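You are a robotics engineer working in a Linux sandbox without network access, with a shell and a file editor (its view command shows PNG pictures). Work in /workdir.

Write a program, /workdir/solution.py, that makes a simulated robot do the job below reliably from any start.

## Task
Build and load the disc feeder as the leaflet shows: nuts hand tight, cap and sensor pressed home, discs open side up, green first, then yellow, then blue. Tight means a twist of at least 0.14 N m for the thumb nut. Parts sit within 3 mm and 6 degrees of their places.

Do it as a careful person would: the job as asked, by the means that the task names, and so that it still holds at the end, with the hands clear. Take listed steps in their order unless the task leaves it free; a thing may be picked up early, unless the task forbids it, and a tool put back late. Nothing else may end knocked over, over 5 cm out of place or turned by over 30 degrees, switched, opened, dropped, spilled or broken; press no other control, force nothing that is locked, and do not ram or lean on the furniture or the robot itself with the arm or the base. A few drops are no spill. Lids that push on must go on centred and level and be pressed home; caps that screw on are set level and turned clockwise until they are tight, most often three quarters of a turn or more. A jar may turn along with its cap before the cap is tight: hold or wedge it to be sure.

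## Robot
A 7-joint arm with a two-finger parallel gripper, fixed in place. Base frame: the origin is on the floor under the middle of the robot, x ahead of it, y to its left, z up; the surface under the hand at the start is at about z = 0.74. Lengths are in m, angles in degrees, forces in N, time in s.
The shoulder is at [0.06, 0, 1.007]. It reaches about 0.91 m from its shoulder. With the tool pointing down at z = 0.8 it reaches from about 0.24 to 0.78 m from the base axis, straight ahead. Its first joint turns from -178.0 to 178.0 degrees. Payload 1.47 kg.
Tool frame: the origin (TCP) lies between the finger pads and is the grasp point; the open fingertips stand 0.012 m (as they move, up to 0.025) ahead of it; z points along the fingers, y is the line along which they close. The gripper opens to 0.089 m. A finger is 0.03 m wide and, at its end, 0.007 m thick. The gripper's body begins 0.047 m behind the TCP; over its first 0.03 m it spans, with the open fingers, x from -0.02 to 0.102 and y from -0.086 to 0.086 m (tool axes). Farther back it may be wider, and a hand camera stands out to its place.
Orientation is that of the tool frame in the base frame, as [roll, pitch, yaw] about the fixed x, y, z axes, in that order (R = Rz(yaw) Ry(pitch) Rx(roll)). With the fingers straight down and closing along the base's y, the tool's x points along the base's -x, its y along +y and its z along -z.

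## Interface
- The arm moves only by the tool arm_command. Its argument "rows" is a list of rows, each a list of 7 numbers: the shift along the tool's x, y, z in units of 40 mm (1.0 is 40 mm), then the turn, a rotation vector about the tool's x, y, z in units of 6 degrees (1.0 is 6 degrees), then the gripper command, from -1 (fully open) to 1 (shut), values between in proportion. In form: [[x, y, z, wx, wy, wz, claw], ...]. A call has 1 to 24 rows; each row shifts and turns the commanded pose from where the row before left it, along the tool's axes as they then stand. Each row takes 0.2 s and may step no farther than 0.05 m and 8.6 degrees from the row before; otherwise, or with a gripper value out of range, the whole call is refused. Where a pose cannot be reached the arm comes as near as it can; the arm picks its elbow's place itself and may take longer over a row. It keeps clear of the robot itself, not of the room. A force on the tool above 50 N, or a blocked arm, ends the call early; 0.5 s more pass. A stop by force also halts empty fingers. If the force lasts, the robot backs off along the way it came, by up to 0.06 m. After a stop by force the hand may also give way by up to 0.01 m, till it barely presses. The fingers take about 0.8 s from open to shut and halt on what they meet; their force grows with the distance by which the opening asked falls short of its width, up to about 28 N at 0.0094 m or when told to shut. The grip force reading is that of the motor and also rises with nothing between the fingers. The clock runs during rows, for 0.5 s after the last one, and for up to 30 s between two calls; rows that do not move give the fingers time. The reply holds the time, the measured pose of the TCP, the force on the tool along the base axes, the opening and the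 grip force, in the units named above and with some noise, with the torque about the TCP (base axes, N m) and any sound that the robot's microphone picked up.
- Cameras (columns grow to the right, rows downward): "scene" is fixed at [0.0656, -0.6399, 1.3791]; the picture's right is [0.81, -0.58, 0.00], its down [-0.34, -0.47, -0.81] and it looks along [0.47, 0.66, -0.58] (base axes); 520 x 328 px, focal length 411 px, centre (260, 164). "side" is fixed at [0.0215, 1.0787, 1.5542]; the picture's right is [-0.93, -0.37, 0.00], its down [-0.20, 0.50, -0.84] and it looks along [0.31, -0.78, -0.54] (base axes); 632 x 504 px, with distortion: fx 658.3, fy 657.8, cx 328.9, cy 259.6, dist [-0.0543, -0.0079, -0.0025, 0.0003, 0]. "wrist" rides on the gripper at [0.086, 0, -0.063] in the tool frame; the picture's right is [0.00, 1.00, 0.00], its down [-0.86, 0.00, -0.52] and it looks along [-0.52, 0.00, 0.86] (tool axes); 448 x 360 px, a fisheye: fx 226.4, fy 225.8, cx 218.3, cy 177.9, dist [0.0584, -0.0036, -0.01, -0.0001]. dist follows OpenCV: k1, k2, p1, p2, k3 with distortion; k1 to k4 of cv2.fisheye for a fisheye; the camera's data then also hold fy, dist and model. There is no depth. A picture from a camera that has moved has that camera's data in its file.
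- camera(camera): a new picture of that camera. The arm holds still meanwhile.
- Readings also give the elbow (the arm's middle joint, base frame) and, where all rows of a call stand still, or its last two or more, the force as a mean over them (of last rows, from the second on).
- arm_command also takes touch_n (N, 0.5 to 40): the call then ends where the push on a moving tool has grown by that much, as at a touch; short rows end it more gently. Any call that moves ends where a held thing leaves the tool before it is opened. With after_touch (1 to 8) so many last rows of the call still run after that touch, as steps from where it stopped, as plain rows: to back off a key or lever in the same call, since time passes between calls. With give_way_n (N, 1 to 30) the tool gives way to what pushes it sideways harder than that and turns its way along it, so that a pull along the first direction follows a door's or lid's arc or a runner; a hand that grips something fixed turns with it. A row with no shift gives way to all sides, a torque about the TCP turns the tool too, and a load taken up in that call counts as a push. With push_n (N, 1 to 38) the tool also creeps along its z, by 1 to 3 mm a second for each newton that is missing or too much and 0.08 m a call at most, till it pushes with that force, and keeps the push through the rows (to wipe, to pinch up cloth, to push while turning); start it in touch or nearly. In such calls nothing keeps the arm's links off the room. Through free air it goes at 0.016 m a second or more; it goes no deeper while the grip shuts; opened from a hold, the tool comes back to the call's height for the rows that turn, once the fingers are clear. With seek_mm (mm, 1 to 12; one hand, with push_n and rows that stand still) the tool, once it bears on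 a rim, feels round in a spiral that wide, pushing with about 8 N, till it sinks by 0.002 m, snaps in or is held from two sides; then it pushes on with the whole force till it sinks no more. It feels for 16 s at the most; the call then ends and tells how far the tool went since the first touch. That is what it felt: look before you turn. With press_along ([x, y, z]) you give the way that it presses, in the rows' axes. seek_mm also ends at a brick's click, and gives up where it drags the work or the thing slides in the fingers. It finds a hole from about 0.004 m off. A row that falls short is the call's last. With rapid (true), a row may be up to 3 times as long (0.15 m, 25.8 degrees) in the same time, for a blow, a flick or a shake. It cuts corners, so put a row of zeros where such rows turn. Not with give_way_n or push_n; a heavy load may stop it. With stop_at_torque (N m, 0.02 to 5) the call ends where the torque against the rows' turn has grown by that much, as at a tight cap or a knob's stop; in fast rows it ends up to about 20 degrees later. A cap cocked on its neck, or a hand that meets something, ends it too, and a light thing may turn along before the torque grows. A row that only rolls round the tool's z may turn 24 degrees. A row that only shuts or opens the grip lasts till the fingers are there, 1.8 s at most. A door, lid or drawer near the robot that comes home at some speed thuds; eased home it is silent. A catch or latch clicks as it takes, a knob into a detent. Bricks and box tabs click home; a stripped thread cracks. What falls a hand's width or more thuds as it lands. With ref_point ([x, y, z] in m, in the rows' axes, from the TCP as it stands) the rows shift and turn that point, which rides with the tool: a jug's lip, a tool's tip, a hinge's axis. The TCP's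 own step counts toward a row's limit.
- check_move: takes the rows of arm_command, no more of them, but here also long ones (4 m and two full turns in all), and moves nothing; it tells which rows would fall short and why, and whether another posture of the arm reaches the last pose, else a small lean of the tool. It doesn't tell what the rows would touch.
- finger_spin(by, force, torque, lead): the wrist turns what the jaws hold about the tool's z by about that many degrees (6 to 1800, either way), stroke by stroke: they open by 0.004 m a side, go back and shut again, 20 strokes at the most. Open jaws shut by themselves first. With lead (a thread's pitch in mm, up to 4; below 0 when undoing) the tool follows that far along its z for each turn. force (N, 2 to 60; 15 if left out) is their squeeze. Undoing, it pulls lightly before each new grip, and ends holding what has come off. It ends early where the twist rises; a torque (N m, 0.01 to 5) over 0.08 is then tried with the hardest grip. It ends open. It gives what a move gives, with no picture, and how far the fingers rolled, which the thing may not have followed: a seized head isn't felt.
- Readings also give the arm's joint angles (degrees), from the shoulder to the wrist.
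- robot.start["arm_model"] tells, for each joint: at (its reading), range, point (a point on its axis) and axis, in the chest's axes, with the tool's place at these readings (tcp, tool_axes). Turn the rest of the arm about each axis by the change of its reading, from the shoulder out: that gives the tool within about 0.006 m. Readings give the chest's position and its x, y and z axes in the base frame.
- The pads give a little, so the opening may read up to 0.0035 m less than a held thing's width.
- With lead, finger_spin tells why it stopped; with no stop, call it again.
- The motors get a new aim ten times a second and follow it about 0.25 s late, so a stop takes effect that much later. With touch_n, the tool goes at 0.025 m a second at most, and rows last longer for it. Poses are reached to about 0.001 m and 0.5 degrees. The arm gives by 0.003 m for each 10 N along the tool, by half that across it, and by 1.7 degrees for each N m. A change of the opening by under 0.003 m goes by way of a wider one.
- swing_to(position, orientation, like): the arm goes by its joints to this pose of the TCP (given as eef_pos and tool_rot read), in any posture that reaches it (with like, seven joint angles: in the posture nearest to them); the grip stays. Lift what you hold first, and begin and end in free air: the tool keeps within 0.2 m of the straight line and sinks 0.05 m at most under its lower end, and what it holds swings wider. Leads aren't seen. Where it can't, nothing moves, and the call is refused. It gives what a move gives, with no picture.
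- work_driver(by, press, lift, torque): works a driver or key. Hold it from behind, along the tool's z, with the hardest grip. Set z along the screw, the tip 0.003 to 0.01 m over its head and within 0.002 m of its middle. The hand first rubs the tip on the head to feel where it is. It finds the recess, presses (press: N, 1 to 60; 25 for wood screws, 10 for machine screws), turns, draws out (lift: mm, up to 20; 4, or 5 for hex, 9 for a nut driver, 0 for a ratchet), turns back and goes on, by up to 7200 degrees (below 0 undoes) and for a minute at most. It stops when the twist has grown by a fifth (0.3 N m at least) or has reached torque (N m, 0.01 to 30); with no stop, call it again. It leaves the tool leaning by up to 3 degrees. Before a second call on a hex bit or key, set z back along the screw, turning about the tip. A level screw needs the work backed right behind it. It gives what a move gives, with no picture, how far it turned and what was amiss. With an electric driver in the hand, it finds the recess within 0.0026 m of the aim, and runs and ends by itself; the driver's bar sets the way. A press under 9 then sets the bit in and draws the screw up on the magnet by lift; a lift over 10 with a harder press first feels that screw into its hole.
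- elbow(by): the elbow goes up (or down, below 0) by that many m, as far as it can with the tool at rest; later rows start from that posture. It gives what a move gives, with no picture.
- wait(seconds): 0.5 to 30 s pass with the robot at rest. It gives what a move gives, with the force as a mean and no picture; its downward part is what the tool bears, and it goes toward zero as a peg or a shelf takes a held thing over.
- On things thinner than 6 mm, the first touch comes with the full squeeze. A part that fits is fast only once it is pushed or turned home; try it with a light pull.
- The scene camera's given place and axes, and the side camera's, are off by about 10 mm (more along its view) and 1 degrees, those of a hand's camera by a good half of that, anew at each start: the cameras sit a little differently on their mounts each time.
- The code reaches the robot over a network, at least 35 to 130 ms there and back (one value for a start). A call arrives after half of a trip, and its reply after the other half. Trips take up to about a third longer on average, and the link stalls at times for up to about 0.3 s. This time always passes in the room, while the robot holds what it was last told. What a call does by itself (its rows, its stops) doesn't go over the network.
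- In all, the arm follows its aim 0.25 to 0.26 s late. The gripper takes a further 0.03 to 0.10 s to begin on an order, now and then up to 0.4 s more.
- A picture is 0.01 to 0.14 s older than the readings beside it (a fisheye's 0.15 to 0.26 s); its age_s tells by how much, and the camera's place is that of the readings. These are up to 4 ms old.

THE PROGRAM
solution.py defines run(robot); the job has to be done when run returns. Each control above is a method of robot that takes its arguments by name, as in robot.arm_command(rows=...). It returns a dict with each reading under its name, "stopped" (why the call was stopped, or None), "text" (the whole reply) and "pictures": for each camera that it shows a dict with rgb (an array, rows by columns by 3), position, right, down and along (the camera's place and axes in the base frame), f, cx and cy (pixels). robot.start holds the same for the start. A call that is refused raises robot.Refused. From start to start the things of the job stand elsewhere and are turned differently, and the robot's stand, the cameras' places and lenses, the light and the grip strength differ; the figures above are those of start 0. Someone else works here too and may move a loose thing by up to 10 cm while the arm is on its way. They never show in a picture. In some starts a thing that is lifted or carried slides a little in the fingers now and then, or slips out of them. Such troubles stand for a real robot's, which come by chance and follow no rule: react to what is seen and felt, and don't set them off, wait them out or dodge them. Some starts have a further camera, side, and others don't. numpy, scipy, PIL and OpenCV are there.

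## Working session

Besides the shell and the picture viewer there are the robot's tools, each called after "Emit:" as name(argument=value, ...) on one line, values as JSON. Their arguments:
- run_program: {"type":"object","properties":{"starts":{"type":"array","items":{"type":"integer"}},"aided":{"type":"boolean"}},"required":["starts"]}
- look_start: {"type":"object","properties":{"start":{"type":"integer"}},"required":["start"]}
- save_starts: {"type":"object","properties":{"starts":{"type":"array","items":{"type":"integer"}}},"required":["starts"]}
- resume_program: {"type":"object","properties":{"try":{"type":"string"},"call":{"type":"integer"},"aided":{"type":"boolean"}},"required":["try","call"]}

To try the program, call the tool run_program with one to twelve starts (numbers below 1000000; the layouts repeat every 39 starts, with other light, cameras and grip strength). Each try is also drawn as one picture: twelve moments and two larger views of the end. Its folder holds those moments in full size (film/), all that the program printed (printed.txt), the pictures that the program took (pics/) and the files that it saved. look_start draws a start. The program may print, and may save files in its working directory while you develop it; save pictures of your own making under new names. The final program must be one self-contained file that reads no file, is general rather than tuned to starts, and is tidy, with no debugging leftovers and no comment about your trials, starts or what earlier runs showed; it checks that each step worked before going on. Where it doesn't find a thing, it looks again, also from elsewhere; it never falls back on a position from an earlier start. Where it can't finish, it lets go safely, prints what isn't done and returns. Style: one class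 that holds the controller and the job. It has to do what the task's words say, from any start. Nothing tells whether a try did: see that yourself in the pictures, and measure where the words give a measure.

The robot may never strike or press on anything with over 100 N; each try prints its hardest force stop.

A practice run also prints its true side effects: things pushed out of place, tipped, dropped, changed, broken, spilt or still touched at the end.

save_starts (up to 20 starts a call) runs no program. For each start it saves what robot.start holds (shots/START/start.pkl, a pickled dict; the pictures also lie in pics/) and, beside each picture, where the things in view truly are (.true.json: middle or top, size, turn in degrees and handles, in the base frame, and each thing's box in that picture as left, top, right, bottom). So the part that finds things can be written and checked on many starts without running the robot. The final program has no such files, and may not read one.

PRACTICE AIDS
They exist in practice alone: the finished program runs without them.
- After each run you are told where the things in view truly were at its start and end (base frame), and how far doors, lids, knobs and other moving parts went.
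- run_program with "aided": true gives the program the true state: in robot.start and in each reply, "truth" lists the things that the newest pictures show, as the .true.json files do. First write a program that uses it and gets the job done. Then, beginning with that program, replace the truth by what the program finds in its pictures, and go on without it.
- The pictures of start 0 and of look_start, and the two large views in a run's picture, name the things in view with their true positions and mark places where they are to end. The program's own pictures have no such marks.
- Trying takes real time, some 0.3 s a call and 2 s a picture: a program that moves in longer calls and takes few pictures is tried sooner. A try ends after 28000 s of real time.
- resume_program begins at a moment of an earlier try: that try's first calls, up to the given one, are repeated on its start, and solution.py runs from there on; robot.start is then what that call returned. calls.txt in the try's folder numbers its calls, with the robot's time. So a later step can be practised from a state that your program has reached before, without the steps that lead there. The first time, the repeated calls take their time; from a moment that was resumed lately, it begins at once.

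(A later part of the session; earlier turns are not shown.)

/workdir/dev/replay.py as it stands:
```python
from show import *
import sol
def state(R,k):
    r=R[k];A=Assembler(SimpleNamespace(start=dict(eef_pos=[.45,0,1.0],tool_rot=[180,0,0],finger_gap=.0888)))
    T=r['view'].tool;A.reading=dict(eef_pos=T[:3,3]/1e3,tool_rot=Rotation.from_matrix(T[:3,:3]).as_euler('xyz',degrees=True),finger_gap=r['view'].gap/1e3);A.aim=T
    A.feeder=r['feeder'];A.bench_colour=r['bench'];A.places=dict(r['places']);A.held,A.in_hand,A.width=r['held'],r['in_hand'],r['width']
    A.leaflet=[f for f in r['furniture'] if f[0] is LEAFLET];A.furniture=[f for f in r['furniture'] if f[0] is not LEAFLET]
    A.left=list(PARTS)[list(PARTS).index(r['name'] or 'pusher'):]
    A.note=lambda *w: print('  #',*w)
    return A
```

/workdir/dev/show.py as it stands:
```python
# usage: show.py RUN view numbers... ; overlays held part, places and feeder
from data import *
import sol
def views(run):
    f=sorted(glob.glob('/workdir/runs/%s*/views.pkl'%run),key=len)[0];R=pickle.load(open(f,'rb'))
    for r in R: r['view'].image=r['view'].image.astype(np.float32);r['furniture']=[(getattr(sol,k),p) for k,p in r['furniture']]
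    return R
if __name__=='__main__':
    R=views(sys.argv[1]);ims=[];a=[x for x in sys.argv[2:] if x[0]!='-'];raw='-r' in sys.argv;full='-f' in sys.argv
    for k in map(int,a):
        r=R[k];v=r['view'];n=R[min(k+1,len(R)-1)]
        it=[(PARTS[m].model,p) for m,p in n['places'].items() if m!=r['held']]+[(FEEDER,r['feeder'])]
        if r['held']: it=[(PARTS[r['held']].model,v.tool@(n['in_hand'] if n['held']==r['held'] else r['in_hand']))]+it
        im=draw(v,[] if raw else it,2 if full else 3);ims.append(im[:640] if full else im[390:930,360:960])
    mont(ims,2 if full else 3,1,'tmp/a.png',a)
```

```bash
cd /workdir && sed -n 371,720p dev/src/6_job*; cat dev/debug.py dev/build.sh dev/sum.sh dev/ed.py dev/t_tray.py
```

```text
        floor = min(self.ground(name)(apply(place, part.middle)), apply(place, part.corners)[:, 2].min() + 0.5)
        for fitting in (True, False) if lean_of(place) < 20 else (False,):
            best, choice = -np.inf, None
            for cost, in_hand, width in fitting_grips(part) if fitting else righting_grips(part, place, floor):
                rating = self.rate(name, place, in_hand, width, spares) if 20 - cost > best else None
                if rating and 2 * rating[0] - cost > best:
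                    if not fitting or self.plan_goal(name, in_hand, width) is not None:
                        best, choice = 2 * rating[0] - cost, (in_hand, width, rating[1])
            if choice:
                return choice
        raise LookupError(f'the hand has no room to grip the {name}')

    def plan_goal(self, name, in_hand, width):
        """The pose in which to let a part go on the feeder with this grip, or None if there is none."""
        part, options = PARTS[name], []
        for turn in range(0, 360, part.period or 15):
            goal = self.feeder @ raised(part.goal, part.fall) @ level(0, 0, 0, turn)
            tool = goal @ inverse(in_hand)
            if abs(tool[2, 1]) < 0.35 and -0.5 < tool[2, 0] < 0.7 and tool[2, 2] < 0:
                rating = self.rate(name, goal, in_hand, width, (9,))
                # A disc tends to bounce the way the fingers open, so they should open across the channel.
                lengthwise = abs(tool[:3, 1] @ self.feeder[:3, 0]) * (part.model is DISC)
                options += [(rating[0] - 20 * lengthwise, goal)] if rating else []
        return max(options, key=lambda option: option[0], default=(0, None))[1]

    def plan_parking(self, name):
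        """The tool's pose for setting the held part down where it can be gripped again."""
        part, others = PARTS[name], self.things()
        release, options = plan_release(part, self.in_hand, self.width)[1], []
        height_at, *skylines = (skyline(others, self.bench, margin) for margin in (0, 9, 21, 36))
        for spot in apply(self.feeder, list(product(range(-420, 421, 20), range(-160, 201, 20), [0]))):
            spot[2] = height_at(spot)
            for twist in (0, -35, 35, -70, 70) if 270 < radius_of(spot) < 660 and spot[2] < self.bench + 6 else ():
                tool = level(*spot, azimuth(spot) + twist) @ release
                footprint = apply(tool @ self.in_hand, part.corners)
                room = sum(top_near(footprint).max() < spot[2] + 2.5 for top_near in skylines)
                if room and in_reach(tool, 8) and in_reach(raised(tool, 70), 8):
                    options.append((8 * room + 8 * (spot[2] > self.bench + 2) - distance(tool, self.aim) / 30
                                    - abs(twist) / 7 - abs(radius_of(spot) - 500) / 25, tool))
        for _, tool in sorted(options, key=lambda option: -option[0]):
            if (clearance(hull(raised(tool, 7), self.width, min(self.width + 14, OPEN)), others, 8) > 7
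                    and solve(tool, posture(tool))[1] < 0.5):
                return tool
        raise RuntimeError(f'there is no room to set the {name} down')

    # Handling

    def reach_for(self, name, in_hand, width, spare):
        """Takes the hand to where its fingers, opened for this grip, are just clear of a part."""
        tool = self.places[name] @ inverse(in_hand)
        self.misses.append(tool)
        self.set_fingers(width + spare)
        self.travel(tool @ frame((0, 0, -way_in(PARTS[name], in_hand, width))))
        self.misses.pop()

    def approach(self, name):
        """Takes the hand to a loose part, looking at it on the way. Returns the grip, as plan_grip does."""
        part = PARTS[name]
        in_hand, width, spare = self.plan_grip(name)
        tool = self.places[name] @ inverse(in_hand)
        if part.model is SENSOR and lean_of(self.places[name]) < 20 and tool[2, 2] < -0.99:
            tool = min((self.places[name] @ inverse(grip) for _, grip, _ in fitting_grips(part)[:2]),
                       key=lambda facing: abs(twist_of(facing)))
        self.hover(tool @ frame((0, 0, -way_in(part, in_hand, width) - 45)), 95)
        self.inspect(name)
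        for _ in range(3):
            in_hand, width, spare = self.plan_grip(name)
            self.note('grip', in_hand[:3, 3], turn_of(in_hand), width, spare, 'twist', twist_of(self.places[name] @ inverse(in_hand)), 'lean', 180 - lean_of(self.places[name] @ inverse(in_hand)))
            before = self.places[name]
            self.reach_for(name, in_hand, width, spare)
            self.inspect(name)
            if not part.period:
                self.places[name] = self.places[name] @ level(0, 0, 0, yaw_of(inverse(self.places[name]) @ before))
            if np.abs(apply(self.places[name], part.corners) - apply(before, part.corners)).max() < 6:
                return in_hand, width, spare
            self.note('replan')
        raise LookupError(f'the {name} lies otherwise than it seemed')

    def pick(self, name, in_hand, width, spare):
        """Grips the part that the hand is over, measures it in the fingers and lifts it."""
        part, place = PARTS[name], self.places[name]
        tool, back = place @ inverse(in_hand), frame((0, 0, -way_in(part, in_hand, width)))
        self.misses.append(tool)
        self.swing(tool @ back)
        self.move(line(self.aim, tool, 8), touch_n=6)
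        if np.linalg.norm((self.tool - tool)[:3, 3]) > 3.5:
            self.move(line(self.aim, tool @ back, 10))
            raise LookupError(f'the fingers met something on the way to the {name}')
        self.set_fingers(width - 12)
        if abs(self.gap - width) > 3.5:
            self.set_fingers(width + spare)
            self.move(line(self.aim, tool @ back, 10))
            raise LookupError(f'the fingers missed the {name}')
        self.held, self.width, self.views = name, self.gap, []
        self.in_hand = frame((inverse(self.tool) @ place)[:3, 3] * (1, 0, 1) + in_hand[:3, 3] * (0, 1, 0), turn_of(in_hand))
        view = self.look()
        found = fit(part.model, view.tool @ self.in_hand, [view], (1.5, 0.5, 0.05, 0.1, 0.1, 0.3), self.things(),
                    (3, 1.5, 1.5), self.pads())
        self.note('gripped', found.support, (inverse(view.tool) @ found.pose - self.in_hand)[:3, 3], (self.tool - tool)[:3, 3])
        self.in_hand = inverse(view.tool) @ found.pose
        self.move(line(self.aim, raised(self.aim, 12), 4), touch_n=14)
        if self.reading['stopped']:
            self.release(name, spare)
            raise LookupError(f'the {name} did not come up')
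        self.misses.pop()

    def pads(self):
        """An upright frame where the fingers touch the held part, with y the way they close."""
        points, tip = apply(self.in_hand, PARTS[self.held].corners), fingertip(self.width)
        touching = points[(np.abs(points[:, 0]) < 16) & (points[:, 2] < tip) & (np.abs(points[:, 1]) > self.width / 2 - 2)]
        centre = touching.mean(0) if len(touching) else (0, 0, tip - 7)
        return level(*apply(self.tool, centre), azimuth(self.tool[:3, 3]) + twist_of(self.tool))

    def check_hold(self):
        """Measures how the held part now lies in the fingers. Returns how far it has slid, or None if unseen."""
        view, part, others, pads = self.look(), PARTS[self.held], self.things(), self.pads()
        if abs(self.gap - self.width) > 4:
            raise LookupError(f'the {self.held} has left the fingers')
        rolls = (0, -12, 12) if part.model is CYLINDER else (0,)

        def best_of(turns, slack):
            starts = [pads @ frame((0, 0, -down), turn) @ inverse(pads) @ view.tool @ self.in_hand
                      for down in (0, 3, 6, 9) for turn in turns]
            return max((fit(part.model, start, [view], slack, others, (5, 3, 1.5, 1.5), pads) for start in starts),
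                       key=lambda found: found.support)

        steady = best_of([(0, 0, 0)], (0.05, 0.1, 3, 0.05, 0.05, 0.05))
        turned = best_of([(roll, pitch, 0) for roll in rolls for pitch in (0, -7, 7, -14, 14)],
                         (0.2, 0.2, 3, max(rolls) + 0.2, 5, max(rolls) / 4 + 0.2))
        found = turned if turned.support > steady.support + 0.06 else steady
        for f in (steady, turned): self.note('hold', f.support, (inverse(view.tool) @ f.pose - self.in_hand)[:3, 3], turn_of(inverse(view.tool) @ f.pose @ inverse(self.in_hand)), '<' if f is found else '')
        if found.support < 0.3:
            return None
        before, self.in_hand = self.in_hand, inverse(view.tool) @ found.pose
        return np.abs(apply(self.in_hand, part.corners) - apply(before, part.corners)).max()

    def release(self, name, spare):
        """Opens the fingers and draws them back."""
        self.places[name], back = self.tool @ self.in_hand, way_in(PARTS[name], self.in_hand, self.width)
        self.held = None
        self.set_fingers(self.width + spare)
        self.move(line(self.aim, self.aim @ frame((0, 0, -back)), 10))

    def park(self, name):
        """Sets the held part down, as near to upright as the hand can turn it."""
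        tool = self.plan_parking(name)
        self.travel(raised(tool, 18))
        if (self.check_hold() or 0) > 1:
            tool = self.plan_parking(name)
            self.travel(raised(tool, 18))
        self.note('park', tool[:3, 3], 'lean', 180 - lean_of(tool), 'part lean', lean_of(tool @ self.in_hand))
        self.move(line(self.aim, raised(tool, -1), 4), touch_n=3)
        self.release(name, 14)
        self.places[name] = plain_pose(PARTS[name], laid_flat(PARTS[name], self.places[name], self.ground(name)))

    def bring(self, name):
        """Carries the held part to just over its seat. Returns its goal, or None if the grip won't do."""
        entry = PARTS[name].entry
        for height in (15, 3, 3, 3, 3):
            goal = self.plan_goal(name, self.in_hand, self.width)
            if goal is None:
                return None
            tool = raised(goal, entry + height) @ inverse(self.in_hand)
            if height > 3 or np.linalg.norm(turn_of(inverse(self.aim) @ tool)) > 20:
                self.travel(raised(tool, 15 - height))
            if height == 3:
                self.swing(tool)
            slid = self.check_hold()
            if slid is None:
                return None
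            if height == 3 and slid < 1:
                return goal
        return None

    def seat(self, name, goal):
        """Feeds the held part onto its seat by feel. Returns whether it got there."""
        part = PARTS[name]

        def height():
            return (self.tool @ self.in_hand - goal)[2, 3] - (5.6 if part.model is NUT else 0)

        if part.model is DISC:
            self.move(line(self.aim, goal @ inverse(self.in_hand), 4), touch_n=4)
        else:
            self.press(6 + part.entry // 2, push_n=6)
        snapped = 'snap' in self.reading['text']
        self.note('seat', (self.in_hand - inverse(self.tool) @ goal)[:3, 3] * (1, 1, -1), snapped)
        if abs(self.gap - self.width) < 4 and (height() > 1.5 or part.snaps and not snapped):
            self.press(6, push_n=25 if part.snaps else 8, seek_mm=3)
            snapped = 'snap' in self.reading['text']
            self.note('seek', (self.in_hand - inverse(self.tool) @ goal)[:3, 3] * (1, 1, -1), snapped)
        if abs(self.gap - self.width) > 4:
            raise LookupError(f'the {name} has left the fingers')
        return snapped if part.snaps else height() < 1.5

    def tighten(self, name):
        """Screws down a nut that sits on its stud. Returns whether it came tight."""
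        stud = apply(self.feeder @ PARTS[name].goal, (0, 0, 3 + fingertip(22)))
        self.set_fingers(32)
        self.travel(hand(stud + (0, 0, 25), azimuth(stud)))
        for height in (6, 3, 1, 0, 0, 0):
            self.swing(hand(stud + (0, 0, height), azimuth(stud) + twist_of(self.aim)))
            self.reading = self.robot.finger_spin(by=1440, force=25, torque=0.2, lead=1.0)
            self.aim, self.opening = self.tool, self.gap
            self.note('spun', self.tool[:3, 3] - stud, self.reading['text'].split('\n')[-1][:200])
            if self.reading['stopped']:
                break
        tight = 'twist' in (self.reading['stopped'] or '')
        self.move(line(self.aim, raised(self.aim, 30), 10))
        return tight

    def put(self, name):
        """Fits the held part and lets it go. Returns False if it has to be gripped anew."""
        for _ in range(2):
            goal = self.bring(name)
            if goal is None:
                break
            if self.seat(name, goal):
                self.release(name, 45 if PARTS[name].model is DISC else 9)
                return True
            self.move(line(self.aim, raised(goal, PARTS[name].entry + 15) @ inverse(self.in_hand), 8))
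        return False

    def recover(self, name):
        """Takes stock after a mishap."""
        self.reading = self.robot.wait(seconds=0.5)
        self.aim = self.tool
        if self.held and abs(self.gap - self.width) > 4:
            self.places[name], self.held = self.tool @ self.in_hand, None
        self.move(line(self.aim, raised(self.aim, 12), 6), touch_n=15)

    def install(self, name):
        """Gets a part into its place, wherever it lies and whatever befalls it on the way."""
        part, lost = PARTS[name], name not in self.places
        fast = not (part.snaps or part.model is NUT)
        self.views, self.misses, trouble = [], [], False
        for _ in range(16):
            try:
                if trouble:
                    self.recover(name)
                    lost, trouble = not self.held, False
                if lost:
                    over_seat = name in self.places and distance(self.places[name], self.feeder @ part.goal) < 25
                    if fast and over_seat and self.is_home(name):
                        return
                    self.find(name)
                    lost = False
                if not self.held:
                    self.pick(name, *self.approach(name))
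                if not self.put(name):
                    self.park(name)
                    continue
                fast = part.model is not NUT or self.tighten(name)
                self.opening = OPEN
                self.move(line(self.aim, raised(self.aim, 25), 12))
                if fast and self.is_home(name):
                    return
                lost = True
            except LookupError as mishap:
                print(f'{name}: {mishap}')
                self.note('MISHAP', name, mishap)
                trouble = True
        raise RuntimeError(f'the {name} could not be fitted')

    def take_off(self, name):
        """Takes a part off the feeder and stands it aside."""
        self.views, self.misses = [], []
        for _ in range(4):
            try:
                if not self.held:
                    if not self.is_home(name):
                        return self.find(name)
                    grip = self.plan_grip(name)
                    self.reach_for(name, *grip)
                    self.pick(name, *grip)
                return self.park(name)
            except LookupError as mishap:
                print(f'{name}: {mishap}')
                self.note('MISHAP', name, mishap)
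                self.recover(name)
        raise RuntimeError(f'the {name} could not be taken off')

    def slide(self, name):
        """Draws the lowest disc toward its place with the shut fingers, through the bore of the bridge."""
        goal = self.feeder @ PARTS[name].goal
        x, y, _ = (inverse(goal) @ self.places[name])[:3, 3]
        start = np.clip(x - 4 * np.sign(x), -6, 6)
        tool = min((goal @ hand((start, 0, 24 + fingertip(0)), yaw) for yaw in (90, -90)),
                   key=lambda tool: abs(twist_of(tool)))
        self.set_fingers(0)
        self.travel(raised(tool, 30))
        self.swing(raised(tool, 3))
        self.press(6, push_n=4)
        self.note('pressed', (self.tool - tool)[:3, 3], x, y)
        end = frame(goal[:3, :3] @ (np.clip(start - x, -6, 6) - start, -y, 0)) @ self.aim
        self.move(line(self.aim, end, 1.5), push_n=4)
        self.move(line(self.aim, raised(self.aim, 35), 8))

    def centre(self, name):
        """If the lowest disc has bounced along the channel, takes the tube off again and puts the disc right."""
        goal = self.feeder @ PARTS[name].goal
        if distance(self.places[name], goal) < LIMIT:
            return
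        self.left.insert(0, 'tube')
        self.take_off('tube')
        for _ in range(4):
            try:
                self.slide(name)
                if self.is_loaded(name) and distance(self.places[name], goal) < 1.5:
                    return
            except LookupError as mishap:
                print(f'{name}: {mishap}')
                self.recover(name)
        print(f'The {name} still lies {distance(self.places[name], goal):.1f} mm off its place.')

    def withdraw(self):
        """Sets down what is still held, and takes the hand clear."""
        try:
            if self.held:
                self.park(self.held)
        except (LookupError, RuntimeError):
            if abs(self.gap - self.width) < 4:
                self.move(line(self.aim, raised(self.aim, self.bench - self.aim[2, 3]), 8), touch_n=3)
            self.set_fingers(self.width + 14)
        self.move(line(self.aim, raised(self.aim, 70), 20), touch_n=15)

    def work(self):
        try:
            self.explore()
            while self.left:
                self.install(self.left[0])
                if self.left.pop(0) == 'green disc':
                    self.centre('green disc')
        except (LookupError, RuntimeError) as trouble:
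            print(f'Stopped: {trouble}. Not fitted: {", ".join(self.left)}.')
        else:
            print('The feeder is built and loaded.')
        self.withdraw()


def run(robot):
    Assembler(robot).work()

# ---- dev tail
import pickle as _pk, time as _time, traceback as _tb, sys as _sys
np.set_printoptions(precision=2, suppress=True, linewidth=260)
_V = []; _LOG = open('log.txt', 'w')
_DROPS = DROPSET
def _log(*w):
    print(*[('%.2f' % x if isinstance(x, (float, np.floating)) else x) for x in w], file=_LOG, flush=True)
def _note(self, *w): _log('  #', *[str(x).replace('np.float64', '').replace('np.float32', '').replace('array', '') if isinstance(x, list) else x for x in w])
Assembler.note = _note
def _dev(M, like, q1):
    return 'dev %.0f' % np.abs(np.array(like) - q1).max()
def _wrap_robot(robot):
    class R:
        Refused = robot.Refused; start = robot.start; n = 0; truth = None; q = np.array(robot.start['joint angles'])
        def __getattr__(s, k):
            f = getattr(robot, k)
            def g(**a):
                R.n += 1; who = _sys._getframe(1); chain = []
                while who and len(chain) < 3:
                    if who.f_code.co_name not in ('move', 'swing', '<listcomp>', '_travel2', '_install2'): chain.append(who.f_code.co_name)
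                    who = who.f_back
                try: r = f(**a)
                except robot.Refused as e: _log(R.n, k, 'REFUSED', e); raise
                if k == 'camera': R.truth = r.get('truth')
                if k not in ('camera', 'wait', 'check_move'):
                    q = np.array(r['joint angles']); dev = _dev(None, a['like'], q) if k == 'swing_to' else ''; R.q = q
                    _log(R.n, '<'.join(chain), len(a.get('rows', [])) or '', {x: y for x, y in a.items() if x not in ('rows', 'position', 'orientation', 'like', 'press_along')} or '',
                         np.round(np.array(r['eef_pos']) * 1e3, 1), 'F', np.array(r['contact_force']), 'gap %.1f' % (r['finger_gap'] * 1e3), 'J', np.round(r['joint angles']).astype(int), ('STOP ' + r['stopped']) if r['stopped'] else '',
                         'SHORT' if 'out of reach' in r['text'] else '', dev, *[l for l in r['text'].split('\n') if 'sound' in l.lower() or 'heard' in l.lower()])
                return r
            return g
    return R()
_look = Assembler.look
def _look2(self):
    v = _look(self); v.number = len(_V); who = _sys._getframe(1); chain = []
    while who and len(chain) < 3:
        if who.f_code.co_name != '<listcomp>': chain.append(who.f_code.co_name)
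        who = who.f_back
    _V.append(dict(view=v, who=chain[0], chain=chain, held=self.held, in_hand=self.in_hand, width=self.width, places=dict(self.places), feeder=self.feeder, bench=self.bench_colour, name=getattr(self, '_name', None),
                   furniture=[([k for k, m in globals().items() if m is a and k.isupper()][0], p) for a, p in self.furniture + self.leaflet], truth=self.robot.truth))
    _log('  view', v.number, '<'.join(chain)); return v
Assembler.look = _look2
_install = Assembler.install
def _install2(self, name):
    self._name = name; _log('== install', name, 'cpu %.0f' % _time.process_time())
    if not _DROPS: return _install(self, name)
    try: _install(self, name)
    except RuntimeError as e:
        _log('FATAL', name, e); print('FATAL', name, e)
        if self.held: self.withdraw(); self.held = None
        if name in ('bridge', 'tube', 'pusher'): raise
Assembler.install = _install2
_travel = Assembler.travel
_RNG = None
def _travel2(self, end, lowest=0):
    global _RNG
    if _RNG is None: _RNG = np.random.default_rng(int(abs(self.robot.start['eef_pos'][0]) * 1e4 + abs(self.robot.start['contact_force'][0]) * 1e3) + SEED)
    if self.held not in _DROPS: return _travel(self, end, lowest)
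    _DROPS.remove(self.held); start = self.aim; way = end[:3, 3] - start[:3, 3]; share = _RNG.uniform(0.1, 1.0); swing = self.swing
    def cut(pose, like=None):
        a, b = [(p[:3, 3] - start[:3, 3])[:2] @ way[:2] / (way[:2] @ way[:2] + 1e-6) for p in (self.aim, pose)]
        if b < share and pose is not end: return swing(pose, like)
        del self.swing
        q0 = np.array(self.reading['joint angles']); q = q0 + (like - q0) * np.clip((share - a) / (b - a + 1e-6), 0, 1); swing(forward(q)[0], q)
        o = self.opening; _log('  # FORCED DROP', self.held, 'height', (self.tool @ self.in_hand)[2, 3] - self.bench, (inverse(self.feeder) @ self.tool)[:3, 3])
        self.opening = min(self.width + 8, OPEN); d = _RNG.normal(size=3) * (1, 1, 0); d *= 12 / np.linalg.norm(d)
        self.move([frame(d * k) @ self.aim for k in (1, 2, 3)]); self.move([self.aim] * 2); self.set_fingers(o)
        raise LookupError('forced drop')
    self.swing = cut
    return _travel(self, end, lowest)
Assembler.travel = _travel2
_take_off = Assembler.take_off
def _take_off2(self, name):
    _take_off(self, name); n = 'green disc'; goal = self.feeder @ PARTS[n].goal
    if LIMIT: return
    x = (inverse(goal) @ self.places[n])[0, 3]; self.places[n] = goal @ frame((-5 * np.sign(x), 0, 0)); self.slide(n); self.is_loaded(n)
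Assembler.take_off = _take_off2
if 'nudge' in _DROPS: LIMIT = 0; _DROPS.remove('nudge')
_run = run
def run(robot):
    t = _time.process_time()
    try: _run(_wrap_robot(robot))
    except Exception: _log(_tb.format_exc()); print(_tb.format_exc()[-600:])
    finally:
        for r in _V: r['view'] = SimpleNamespace(**dict(vars(r['view']), image=np.clip(r['view'].image + .5, 0, 255).astype(np.uint8)))
        _pk.dump(_V, open('views.pkl', 'wb')); _log('cpu', _time.process_time() - t)
#!/bin/sh
# build.sh            -> dev/sol.py only
# build.sh dev [drops seed] -> solution.py with logging (drops: python set of part names)
# build.sh final      -> solution.py clean
cd /workdir; cat dev/src/[0-9]_*.py > dev/sol.py
if [ "$1" = dev ]; then sed "s/DROPSET/${2:-set()}/;s/SEED/${3:-0}/" dev/debug.py | cat dev/sol.py - > solution.py; fi
if [ "$1" = final ]; then grep -v 'self\.note(' dev/sol.py > solution.py; fi
printf '\n\nAssembler.note = lambda self, *w: None\n' >> dev/sol.py
#!/bin/sh
# short account of runs: sum.sh 013
for d in /workdir/runs/$1*; do echo "== $(basename $d) $(tail -1 $d/log.txt) calls $(grep -c '^[0-9]' $d/log.txt) maxdev $(grep -o 'dev [0-9]*' $d/log.txt | cut -d' ' -f2 | sort -n | tail -3 | tr '\n' ' ') seeks $(grep -c '# seek' $d/log.txt)"; grep "STOP\|REFUSED\|Error\|MISHAP\|FATAL\|FORCED\|SHORT\|# park\|# fallen\|heard: [^s]" $d/log.txt | grep -v "rose to the torque\|it sank and bears" | sed 's/; the commanded.*//;s/ F \[[^]]*\]//;s/ J \[[^]]*\]//;s/  */ /g' | cut -c1-${2:-170} | head -${3:-14}; done
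# tiny editing helper
class F:
    def __init__(s,n):
        import glob;s.p=glob.glob('/workdir/dev/src/%s_*.py'%n)[0] if isinstance(n,int) else n;s.s=open(s.p).read()
    def rep(s,a,b):
        assert s.s.count(a)==1,(s.s.count(a),a);s.s=s.s.replace(a,b);s.save()
    def cut(s,a,b,new):
        assert s.s.count(a)==1,(s.s.count(a),a);i=s.s.index(a);j=s.s.index(b,i+1);s.s=s.s[:i]+new+s.s[j:];s.save()
    def save(s): open(s.p,'w').write(s.s)
from t_plan import layout
import importlib,sol;importlib.reload(sol)
from replay import *
from sol import fit
def two(x,y,inner):
    m=tray(200,280,12);m=SimpleNamespace(**vars(m));m.edges=loop(rectangle(-x,x,-y,y),12)
    if inner: m.edges=np.vstack([m.edges,loop(rectangle(inner-x,x-inner,inner-y,y-inner),4.2)])
    return m
M={'old':TRAY,'98':two(98,138,0),'98+5':two(98,138,5),'98.5+4':two(98.5,138.5,4)};E={k:[] for k in M};S={k:[] for k in M}
for f in sorted(glob.glob('/workdir/runs/02*/views.pkl')):
    run=f.split('/')[3];R=views(run);st=int(run.split('start')[1]);V=[r['view'] for r in R[:10]]
    T=[level(t['centre'][0]*1e3,t['centre'][1]*1e3,740,t['yaw']) for t in layout(st%39) if t['name']=='kitting tray']
    for m,p in R[20]['furniture']:
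        t=[q for q in T if distance(p,q)<30]
        if m is not TRAY and m.high[2]!=12 or not t: continue
        row=[]
        for k,model in M.items():
            start=t[0]@level(*np.random.default_rng(st).uniform(-6,6,2),0,0.8);start[2,3]=p[2,3]
            b=max((fit(model,start@frame((x,y,0)),V,(5,5,.1,.1,.1,2),reaches=(4,2.5,1.5)) for x,y in ((0,0),(5,5),(5,-5),(-5,5),(-5,-5))),key=lambda f:f.support)
            E[k].append(distance(b.pose,t[0]));S[k].append(b.support)
        if distance(p,t[0])>2.5: print(run,'was',distance(p,t[0]),[round(E[k][-1],1) for k in M])
for k in M: print(k,len(E[k]),np.sort(E[k])[-5:],np.median(E[k]),np.min(S[k]),np.median(S[k]))
```

```bash
cd /workdir/dev && cat t_fur.py | head -40; cat replay.py; cat t_plan.py | head -80; cat t_why.py
```

```text
from data import *
import time,re
ring=np.array([[x,y,0] for x in range(-200,201,8) for y in range(-130,131,8) if abs(y)>95 or abs(x)>170],float)
def woodof(V,W):
    C=[]
    for v in V:
        P=apply(W,ring);uv,ok=project(v,apply(inverse(v.pose),P));ok&=in_sight(v,P,[(FEEDER,W)])
        if ok.any(): C.append(np.log(np.maximum(sample(v,uv[ok]),0)+10))
    return np.median(np.vstack(C),0)
MIX=np.array([[1/3,1,0],[1/3,-1,-1],[1/3,0,1]],np.float32)
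def painter(wood,mean,sd): return lambda c: np.exp(-((((c-wood.astype(np.float32))@MIX-np.float32(mean))/np.float32(sd))**2).sum(-1))
def endtruth(st):
    import json,glob
if __name__=='__main__':
  ims=[]
  for st,d,V,W in calibrated():
    wood=woodof(V,W);t=time.time();S=V[:10]
    c=search(LEAFLET_FOOT,2,S,W@level(0,230,0),(250,170),np.arange(-30,31,2),painter(wood,(0.1,-0.03,0.13),(0.5,0.1,0.09)),cell=3,count=5)
    r=[fit(LEAFLET,T@level(0,96.5,0),S,(20,10,.1,.1,.1,2),reaches=(8,5,3,2)) for s,T in c];k=int(np.argmax([q[1] for q in r]));L=r[k][0]
    rel=lambda T:(lambda A:'(%.0f %.0f %.0f)'%(*A[:2,3],yaw_of(A)))(inverse(W)@T)
    ab=lambda T:'(%.0f %.0f %.0f)'%(*T[:2,3],yaw_of(T))
    print(st,'leaf',k,np.array([q[0] for q in c]),np.array([q[1] for q in r]),ab(L),'%.1fs'%(time.time()-t))
    it=[(LEAFLET,L)]
    for m,h,pt,n in((TRAY,12,None,3),(DEEP_TRAY,30,None,2)):
        c=search(m,h,S,W,(620,220),np.arange(-90,90,2.5),None,[(LEAFLET,L)],cell=4,count=n)
        r=[fit(m,T,S,(5,5,.1,.1,.1,2),[(LEAFLET,L)],reaches=(4,3)) for s,T in c]
        print('    ',' '.join('%.2f/%.2f %s'%(a[0],b[1],ab(b[0])) for a,b in zip(c,r)),'%.1fs'%(time.time()-t))
from show import *
import sol
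def state(R,k):
    r=R[k];A=Assembler(SimpleNamespace(start=dict(eef_pos=[.45,0,1.0],tool_rot=[180,0,0],finger_gap=.0888)))
    T=r['view'].tool;A.reading=dict(eef_pos=T[:3,3]/1e3,tool_rot=Rotation.from_matrix(T[:3,:3]).as_euler('xyz',degrees=True),finger_gap=r['view'].gap/1e3);A.aim=T
    A.feeder=r['feeder'];A.bench_colour=r['bench'];A.places=dict(r['places']);A.held,A.in_hand,A.width=r['held'],r['in_hand'],r['width']
    A.leaflet=[f for f in r['furniture'] if f[0] is LEAFLET];A.furniture=[f for f in r['furniture'] if f[0] is not LEAFLET]
    A.left=list(PARTS)[list(PARTS).index(r['name'] or 'pusher'):]
    A.note=lambda *w: print('  #',*w)
    return A
# planner and flow on all layouts from the true places, with a kinematic mock
from replay import *
import json,time,sol
def layout(st):
    T={}
    for f in glob.glob('/workdir/shots/%d/pics/*.true.json'%st):
        d=json.load(open(f))
        for t in (d if isinstance(d,list) else d['things']): T[(t['name'],round(t['centre'][0],2),round(t['centre'][1],2))]=t
    return list(T.values())
FE=pickle.load(open('/workdir/tmp/feed0.pkl','rb'))
class Mock:
    Refused=KeyError
    def __init__(s): s.T=hand((450,0,1050),0);s.q=posture(s.T);s.gap=OPEN;s.start=s.read();s.calls=0;s.low=(99,'');s.far=0;s.swings=0;s.j=np.zeros(7);s.high=0
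    def read(s,stop=None): return dict(eef_pos=s.T[:3,3]/1e3,tool_rot=Rotation.from_matrix(s.T[:3,:3]).as_euler('xyz',degrees=True),finger_gap=s.gap/1e3,stopped=stop,text='snap',contact_force=[0,0,0],**{'joint angles':list(s.q)})
    def check(s,who):
        A=s.A;P=hull(s.T,s.gap)
        if who!='travel': s.q,m=solve(s.T,s.q);s.far+=m>1;return
        c=min(clearance(P,A.things(),10),P[:,2].min()-740+9)
        if c<s.low[0]: s.low=(round(float(c),1),A._name+':'+sys._getframe(4).f_code.co_name)
        s.j=np.maximum(s.j,np.abs(s.q))
        if A.held:
            P=apply(s.T@A.in_hand,PARTS[A.held].corners);c=clearance(P,A.things(),10)+3
            if c<s.low[0]: s.low=(round(float(c),1),A._name+':cargo')
    def arm_command(s,rows,**o):
        s.calls+=1
        for r in rows:
            assert np.linalg.norm(r[:3])*40<=50 and np.linalg.norm(r[3:6])*6<=8.6,r
            s.T=s.T@frame(np.array(r[:3])*40,np.array(r[3:6])*6);g=OPEN*(1-r[6])/2
            w=s.A.width if s.A.held else s.A._w if sys._getframe(3).f_code.co_name=='pick' and sys._getframe(2).f_code.co_name=='set_fingers' else 0
            s.gap=max(g,w);s.check('rows')
        if 'push_n' in o: s.T=s.A._seat
        return s.read()
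    def swing_to(s,position,orientation,like):
        s.calls+=1;s.swings+=1;T=frame(np.array(position)*1e3,Rotation.from_euler('xyz',orientation,degrees=True).as_rotvec(degrees=True));q0=s.q;q1,m=solve(T,like);s.far+=m>1
        who=sys._getframe(2).f_code.co_name
        for t in np.linspace(0,1,int(np.abs(q1-q0).max()/3)+2)[1:]: s.q=q0+(q1-q0)*t;s.T=forward(s.q)[0];s.check(who)
        s.T=T;s.q=q1;return s.read()
    def wait(s,seconds): return s.read()
    def finger_spin(s,**o): s.gap=32;return s.read('twist')
class Blind(Assembler):
    def look(s): return SimpleNamespace(tool=s.tool)
    def inspect(s,name): pass
    def check_hold(s): return 0
    def is_home(s,name): s.places[name]=s.feeder@PARTS[name].goal;return True
    def plan_grip(s,name): g=Assembler.plan_grip(s,name);s._w=g[1];return g
    def seat(s,name,goal): s._seat=goal@inverse(s.in_hand);return Assembler.seat(s,name,goal)
    def note(s,*w):
        if w[0]=='grip' and w[-1]>1: s.story.append('%s:tilt%.0f'%(s._name[:6],w[-1]))
        if w[0]=='park': s.story.append('%s:park(%.0f,%.0f)'%(s._name[:6],w[3],w[5]))
        if w[0]=='MISHAP': s.story.append(str(w[2]))
sol.fit=lambda model,start,*a,**k: SimpleNamespace(pose=start,support=1,merit=1)
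def world(st):
    R=Mock();A=R.A=Blind(R);A.story=[];_,x,y,yaw=FE[st];W=A.feeder=level(x*1e3,y*1e3,740,yaw);L=layout(st);A.furniture=[(FEEDER,W)]
    names={'pusher block':['pusher'],'air cylinder':['cylinder'],'magazine bridge':['bridge'],'magazine tube':['tube'],'test disc':['green disc','yellow disc','blue disc'],'light sensor':['sensor'],'thumb nut':['first nut','second nut'],'pivot cap':['cap']}
    for t in L:
        P=level(t['centre'][0]*1e3,t['centre'][1]*1e3,t['foot_top_z'][0]*1e3,t['yaw'])
        if t['name']=='leaflet': A.leaflet=[(LEAFLET,P)]
        elif t['name']=='kitting tray': A.furniture.append((TRAY,P))
        elif names.get(t['name']): A.places[names[t['name']].pop(0)]=P
    if not A.leaflet: A.leaflet=[(LEAFLET,W@level(0,310,0))]
    return R,A
if __name__=='__main__':
  for st in map(int,sys.argv[1:]):
    R,A=world(st);t=time.time()
    for n in PARTS:
        A._name=n;A.left=list(PARTS)[list(PARTS).index(n):]
        if n not in A.places: A.places[n]=A.feeder@PARTS[n].goal;A.story.append('('+n+')');continue
        try: A.install(n)
        except RuntimeError as e: A.story.append('FATAL %s'%e);A.held=None;A.places[n]=A.feeder@PARTS[n].goal
    print(st,'calls',R.calls,R.swings,'low',R.low,'far',R.far,'j3,5',R.j[[2,4]].round(),A.story,'%.0fs'%(time.time()-t),flush=True)
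from t_plan import *
st,n=int(sys.argv[1]),sys.argv[2]
R,A=world(st);A._name=n;p=PARTS[n];P=A.places[n]
for m in list(PARTS)[:list(PARTS).index(n)]: A.places[m]=A.feeder@PARTS[m].goal
print(st,n,'r',radius_of(P[:3,3]),'az',azimuth(P[:3,3]),'in feeder',(inverse(A.feeder)@P)[:3,3],'in leaflet',(inverse(A.leaflet[0][1])@P)[:3,3],'leaflet seen',any(t['name']=='leaflet' for t in layout(st)),'leaflet normal vs az',wrap(yaw_of(A.leaflet[0][1])+90-azimuth(P[:3,3])))
G=righting_grips(p,P,740);print(len(G),'grips')
rows=[]
for c,ih,w in G:
    t=P@inverse(ih);cl=[clearance(hull(t,w,w+7),[q],30) for q in A.things(but=n)]
    rows.append((round(min(cl),1),int(np.argmin(cl))==len(cl)-1,round(c),round(180-lean_of(t)),round(twist_of(t)),round(stretch(t)),ih[:3,3].round(),A.rate(n,P,ih,w,(7,12,20))))
for r in sorted(rows,key=lambda r:-r[0])[:5]: print(r)
```

```bash
cd /workdir && cat shots/7/*/*scene*.true.json 2>/dev/null | head -c 3000; ls shots/7 shots/7/*; grep -n "grip\|MISHAP" runs/026_start7/log.txt | tail -40 | cut -c1-220
```

```text
{"time_s": 0.0, "things": [{"name": "pusher block", "centre": [0.398, 0.748, 0.759], "size": [0.066, 0.042, 0.038], "yaw": 52.0, "tilt": 0, "foot_top_z": [0.74, 0.778], "box": [296, 109, 319, 124]}, {"name": "air cylinder", "centre": [0.294, 0.355, 0.76], "size": [0.133, 0.024, 0.035], "yaw": 20.0, "tilt": 3, "foot_top_z": [0.739, 0.781], "box": [206, 160, 253, 173]}, {"name": "magazine bridge", "centre": [0.651, 0.202, 0.752], "size": [0.058, 0.126, 0.016], "yaw": -37.0, "tilt": 0, "foot_top_z": [0.744, 0.76], "box": [310, 224, 371, 266]}, {"name": "magazine tube", "centre": [0.492, 0.035, 0.78], "size": [0.05, 0.05, 0.08], "yaw": 135.0, "tilt": 0, "foot_top_z": [0.74, 0.82], "box": [231, 243, 257, 290]}, {"name": "test disc", "centre": [0.144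, 0.373, 0.752], "size": [0.04, 0.04, 0.024], "yaw": 64.0, "tilt": 0, "foot_top_z": [0.74, 0.764], "box": [181, 145, 195, 159]}, {"name": "test disc", "centre": [0.082, 0.433, 0.752], "size": [0.04, 0.04, 0.024], "yaw": -56.0, "tilt": 0, "foot_top_z": [0.74, 0.764], "box": [175, 132, 188, 144]}, {"name": "test disc", "centre": [0.545, 0.43, 0.752], "size": [0.04, 0.04, 0.024], "yaw": 130.0, "tilt": 0, "foot_top_z": [0.74, 0.764], "box": [315, 169, 331, 184]}, {"name": "light sensor", "centre": [0.604, 0.377, 0.757], "size": [0.032, 0.02, 0.034], "yaw": 11.0, "tilt": 0, "foot_top_z": [0.74, 0.774], "box": [332, 183, 347, 200]}, {"name": "thumb nut", "centre": [0.574, 0.011, 0.746], "size": [0.022, 0.022, 0.012], "yaw": 158.0, "tilt": 0, "foot_top_z": [0.74, 0.752], "box": [271, 295, 283, 308]}, {"name": "thumb nut", "centre": [0.671, 0.071, 0.75], "size": [0.022, 0.022, 0.012], "yaw": 29.0, "tilt": 0, "foot_top_z": [0.744, 0.756], "box": [328, 287, 340, 300]}, {"name": "pivot cap", "centre": [0.16, 0.529, 0.751], "size": [0.016, 0.016, 0.015], "yaw": -151.0, "tilt": 0, "foot_top_z": [0.744, 0.759]}, {"name": "kitting tray", "centre": [0.246, 0.529, 0.746], "size": [0.2, 0.28, 0.012], "yaw": -45.0, "tilt": 0, "foot_top_z": [0.74, 0.752], "box": [192, 115, 293, 163]}]}shots/7/start.pkl

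shots/7:
pics
start.pkl

shots/7/pics:
000_scene.json
000_scene.png
000_scene.true.json
000_side.json
000_side.png
000_side.true.json
000_wrist.json
000_wrist.png
000_wrist.true.json
232:  # grip [-0.   -0.   24.58] [-127.28 -127.28   -0.  ] 58 20 twist 34.27 lean 0.04
243:  # gripped 0.84 [ 0.21  0.39 -0.  ] [ 0.13  0.04 -0.07]
272:  # grip [ 6.   -0.   28.19] [ -68.88 -166.3    -0.  ] 16 20 twist 10.88 lean 0.00
283:  # gripped 0.50 [-0.48  0.33  0.  ] [-0.06  0.02 -0.31]
316:  # grip [-6.   -0.   28.19] [ -68.88 -166.3    -0.  ] 16 20 twist -0.27 lean 0.00
327:  # gripped 0.53 [-1.79  0.41  0.  ] [0.08 0.19 0.33]
357:  # grip [ 0.   -0.   27.66] [-166.3   -68.88   -0.  ] 22 20 twist -6.56 lean 0.01
367:  # gripped 0.69 [-0.16  0.27  0.  ] [ 0.06 -0.06  0.41]
410:  # grip [ 0.   -0.   27.66] [-127.28 -127.28   -0.  ] 22 7 twist 43.86 lean 0.00
421:  # MISHAP second nut the fingers met something on the way to the second nut
453:  # grip [ 0.   -0.   27.66] [-166.3   -68.88   -0.  ] 22 7 twist -136.17 lean 0.00
464:  # MISHAP second nut the fingers met something on the way to the second nut
495:  # grip [-0.   -0.   27.66] [-68.88 166.3    0.  ] 22 7 twist 43.47 lean 0.01
506:  # MISHAP second nut the fingers met something on the way to the second nut
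538:  # grip [ 0.   -0.   27.66] [-173.87   46.59    0.  ] 22 7 twist -126.92 lean 0.00
549:  # MISHAP second nut the fingers met something on the way to the second nut
580:  # grip [ 0.   -0.   27.66] [-127.28  127.28    0.  ] 22 7 twist 40.77 lean 0.00
591:  # MISHAP second nut the fingers met something on the way to the second nut
623:  # grip [ 0.   -0.   27.66] [-173.87  -46.59   -0.  ] 22 7 twist -127.27 lean 0.01
634:  # MISHAP second nut the fingers met something on the way to the second nut
665:  # grip [ 0.   -0.   27.66] [-23.49 178.46   0.  ] 22 7 twist 49.77 lean 0.01
676:  # MISHAP second nut the fingers met something on the way to the second nut
708:  # grip [-0.   -0.   27.66] [-109.58 -142.8    -0.  ] 22 7 twist -136.23 lean 0.01
719:  # MISHAP second nut the fingers met something on the way to the second nut
750:  # grip [ 0.   -0.   27.66] [-173.87   46.59    0.  ] 22 7 twist 40.75 lean 0.00
761:  # MISHAP second nut the fingers met something on the way to the second nut
793:  # grip [-0.   -0.   27.66] [-142.8  -109.58   -0.  ] 22 7 twist -130.24 lean 0.01
804:  # MISHAP second nut the fingers met something on the way to the second nut
835:  # grip [ 0.   -0.   27.66] [-23.49 178.46   0.  ] 22 7 twist 49.90 lean 0.01
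846:  # MISHAP second nut the fingers met something on the way to the second nut
878:  # grip [ 0.   -0.   27.66] [ -23.49 -178.46   -0.  ] 22 7 twist -124.24 lean 0.01
889:  # MISHAP second nut the fingers met something on the way to the second nut
920:  # grip [-0.   -0.   27.66] [-68.88 166.3    0.  ] 22 7 twist 43.54 lean 0.01
931:  # MISHAP second nut the fingers met something on the way to the second nut
963:  # grip [ 0.   -0.   27.66] [-166.3   -68.88   -0.  ] 22 7 twist -136.19 lean 0.01
974:  # MISHAP second nut the fingers met something on the way to the second nut
1005:  # grip [-0.   -0.   27.66] [-109.58 -142.8    -0.  ] 22 7 twist 43.81 lean 0.01
1016:  # MISHAP second nut the fingers met something on the way to the second nut
1048:  # grip [-0.   -0.   27.66] [-142.8  -109.58   -0.  ] 22 7 twist -130.22 lean 0.00
1059:  # MISHAP second nut the fingers met something on the way to the second nut
```

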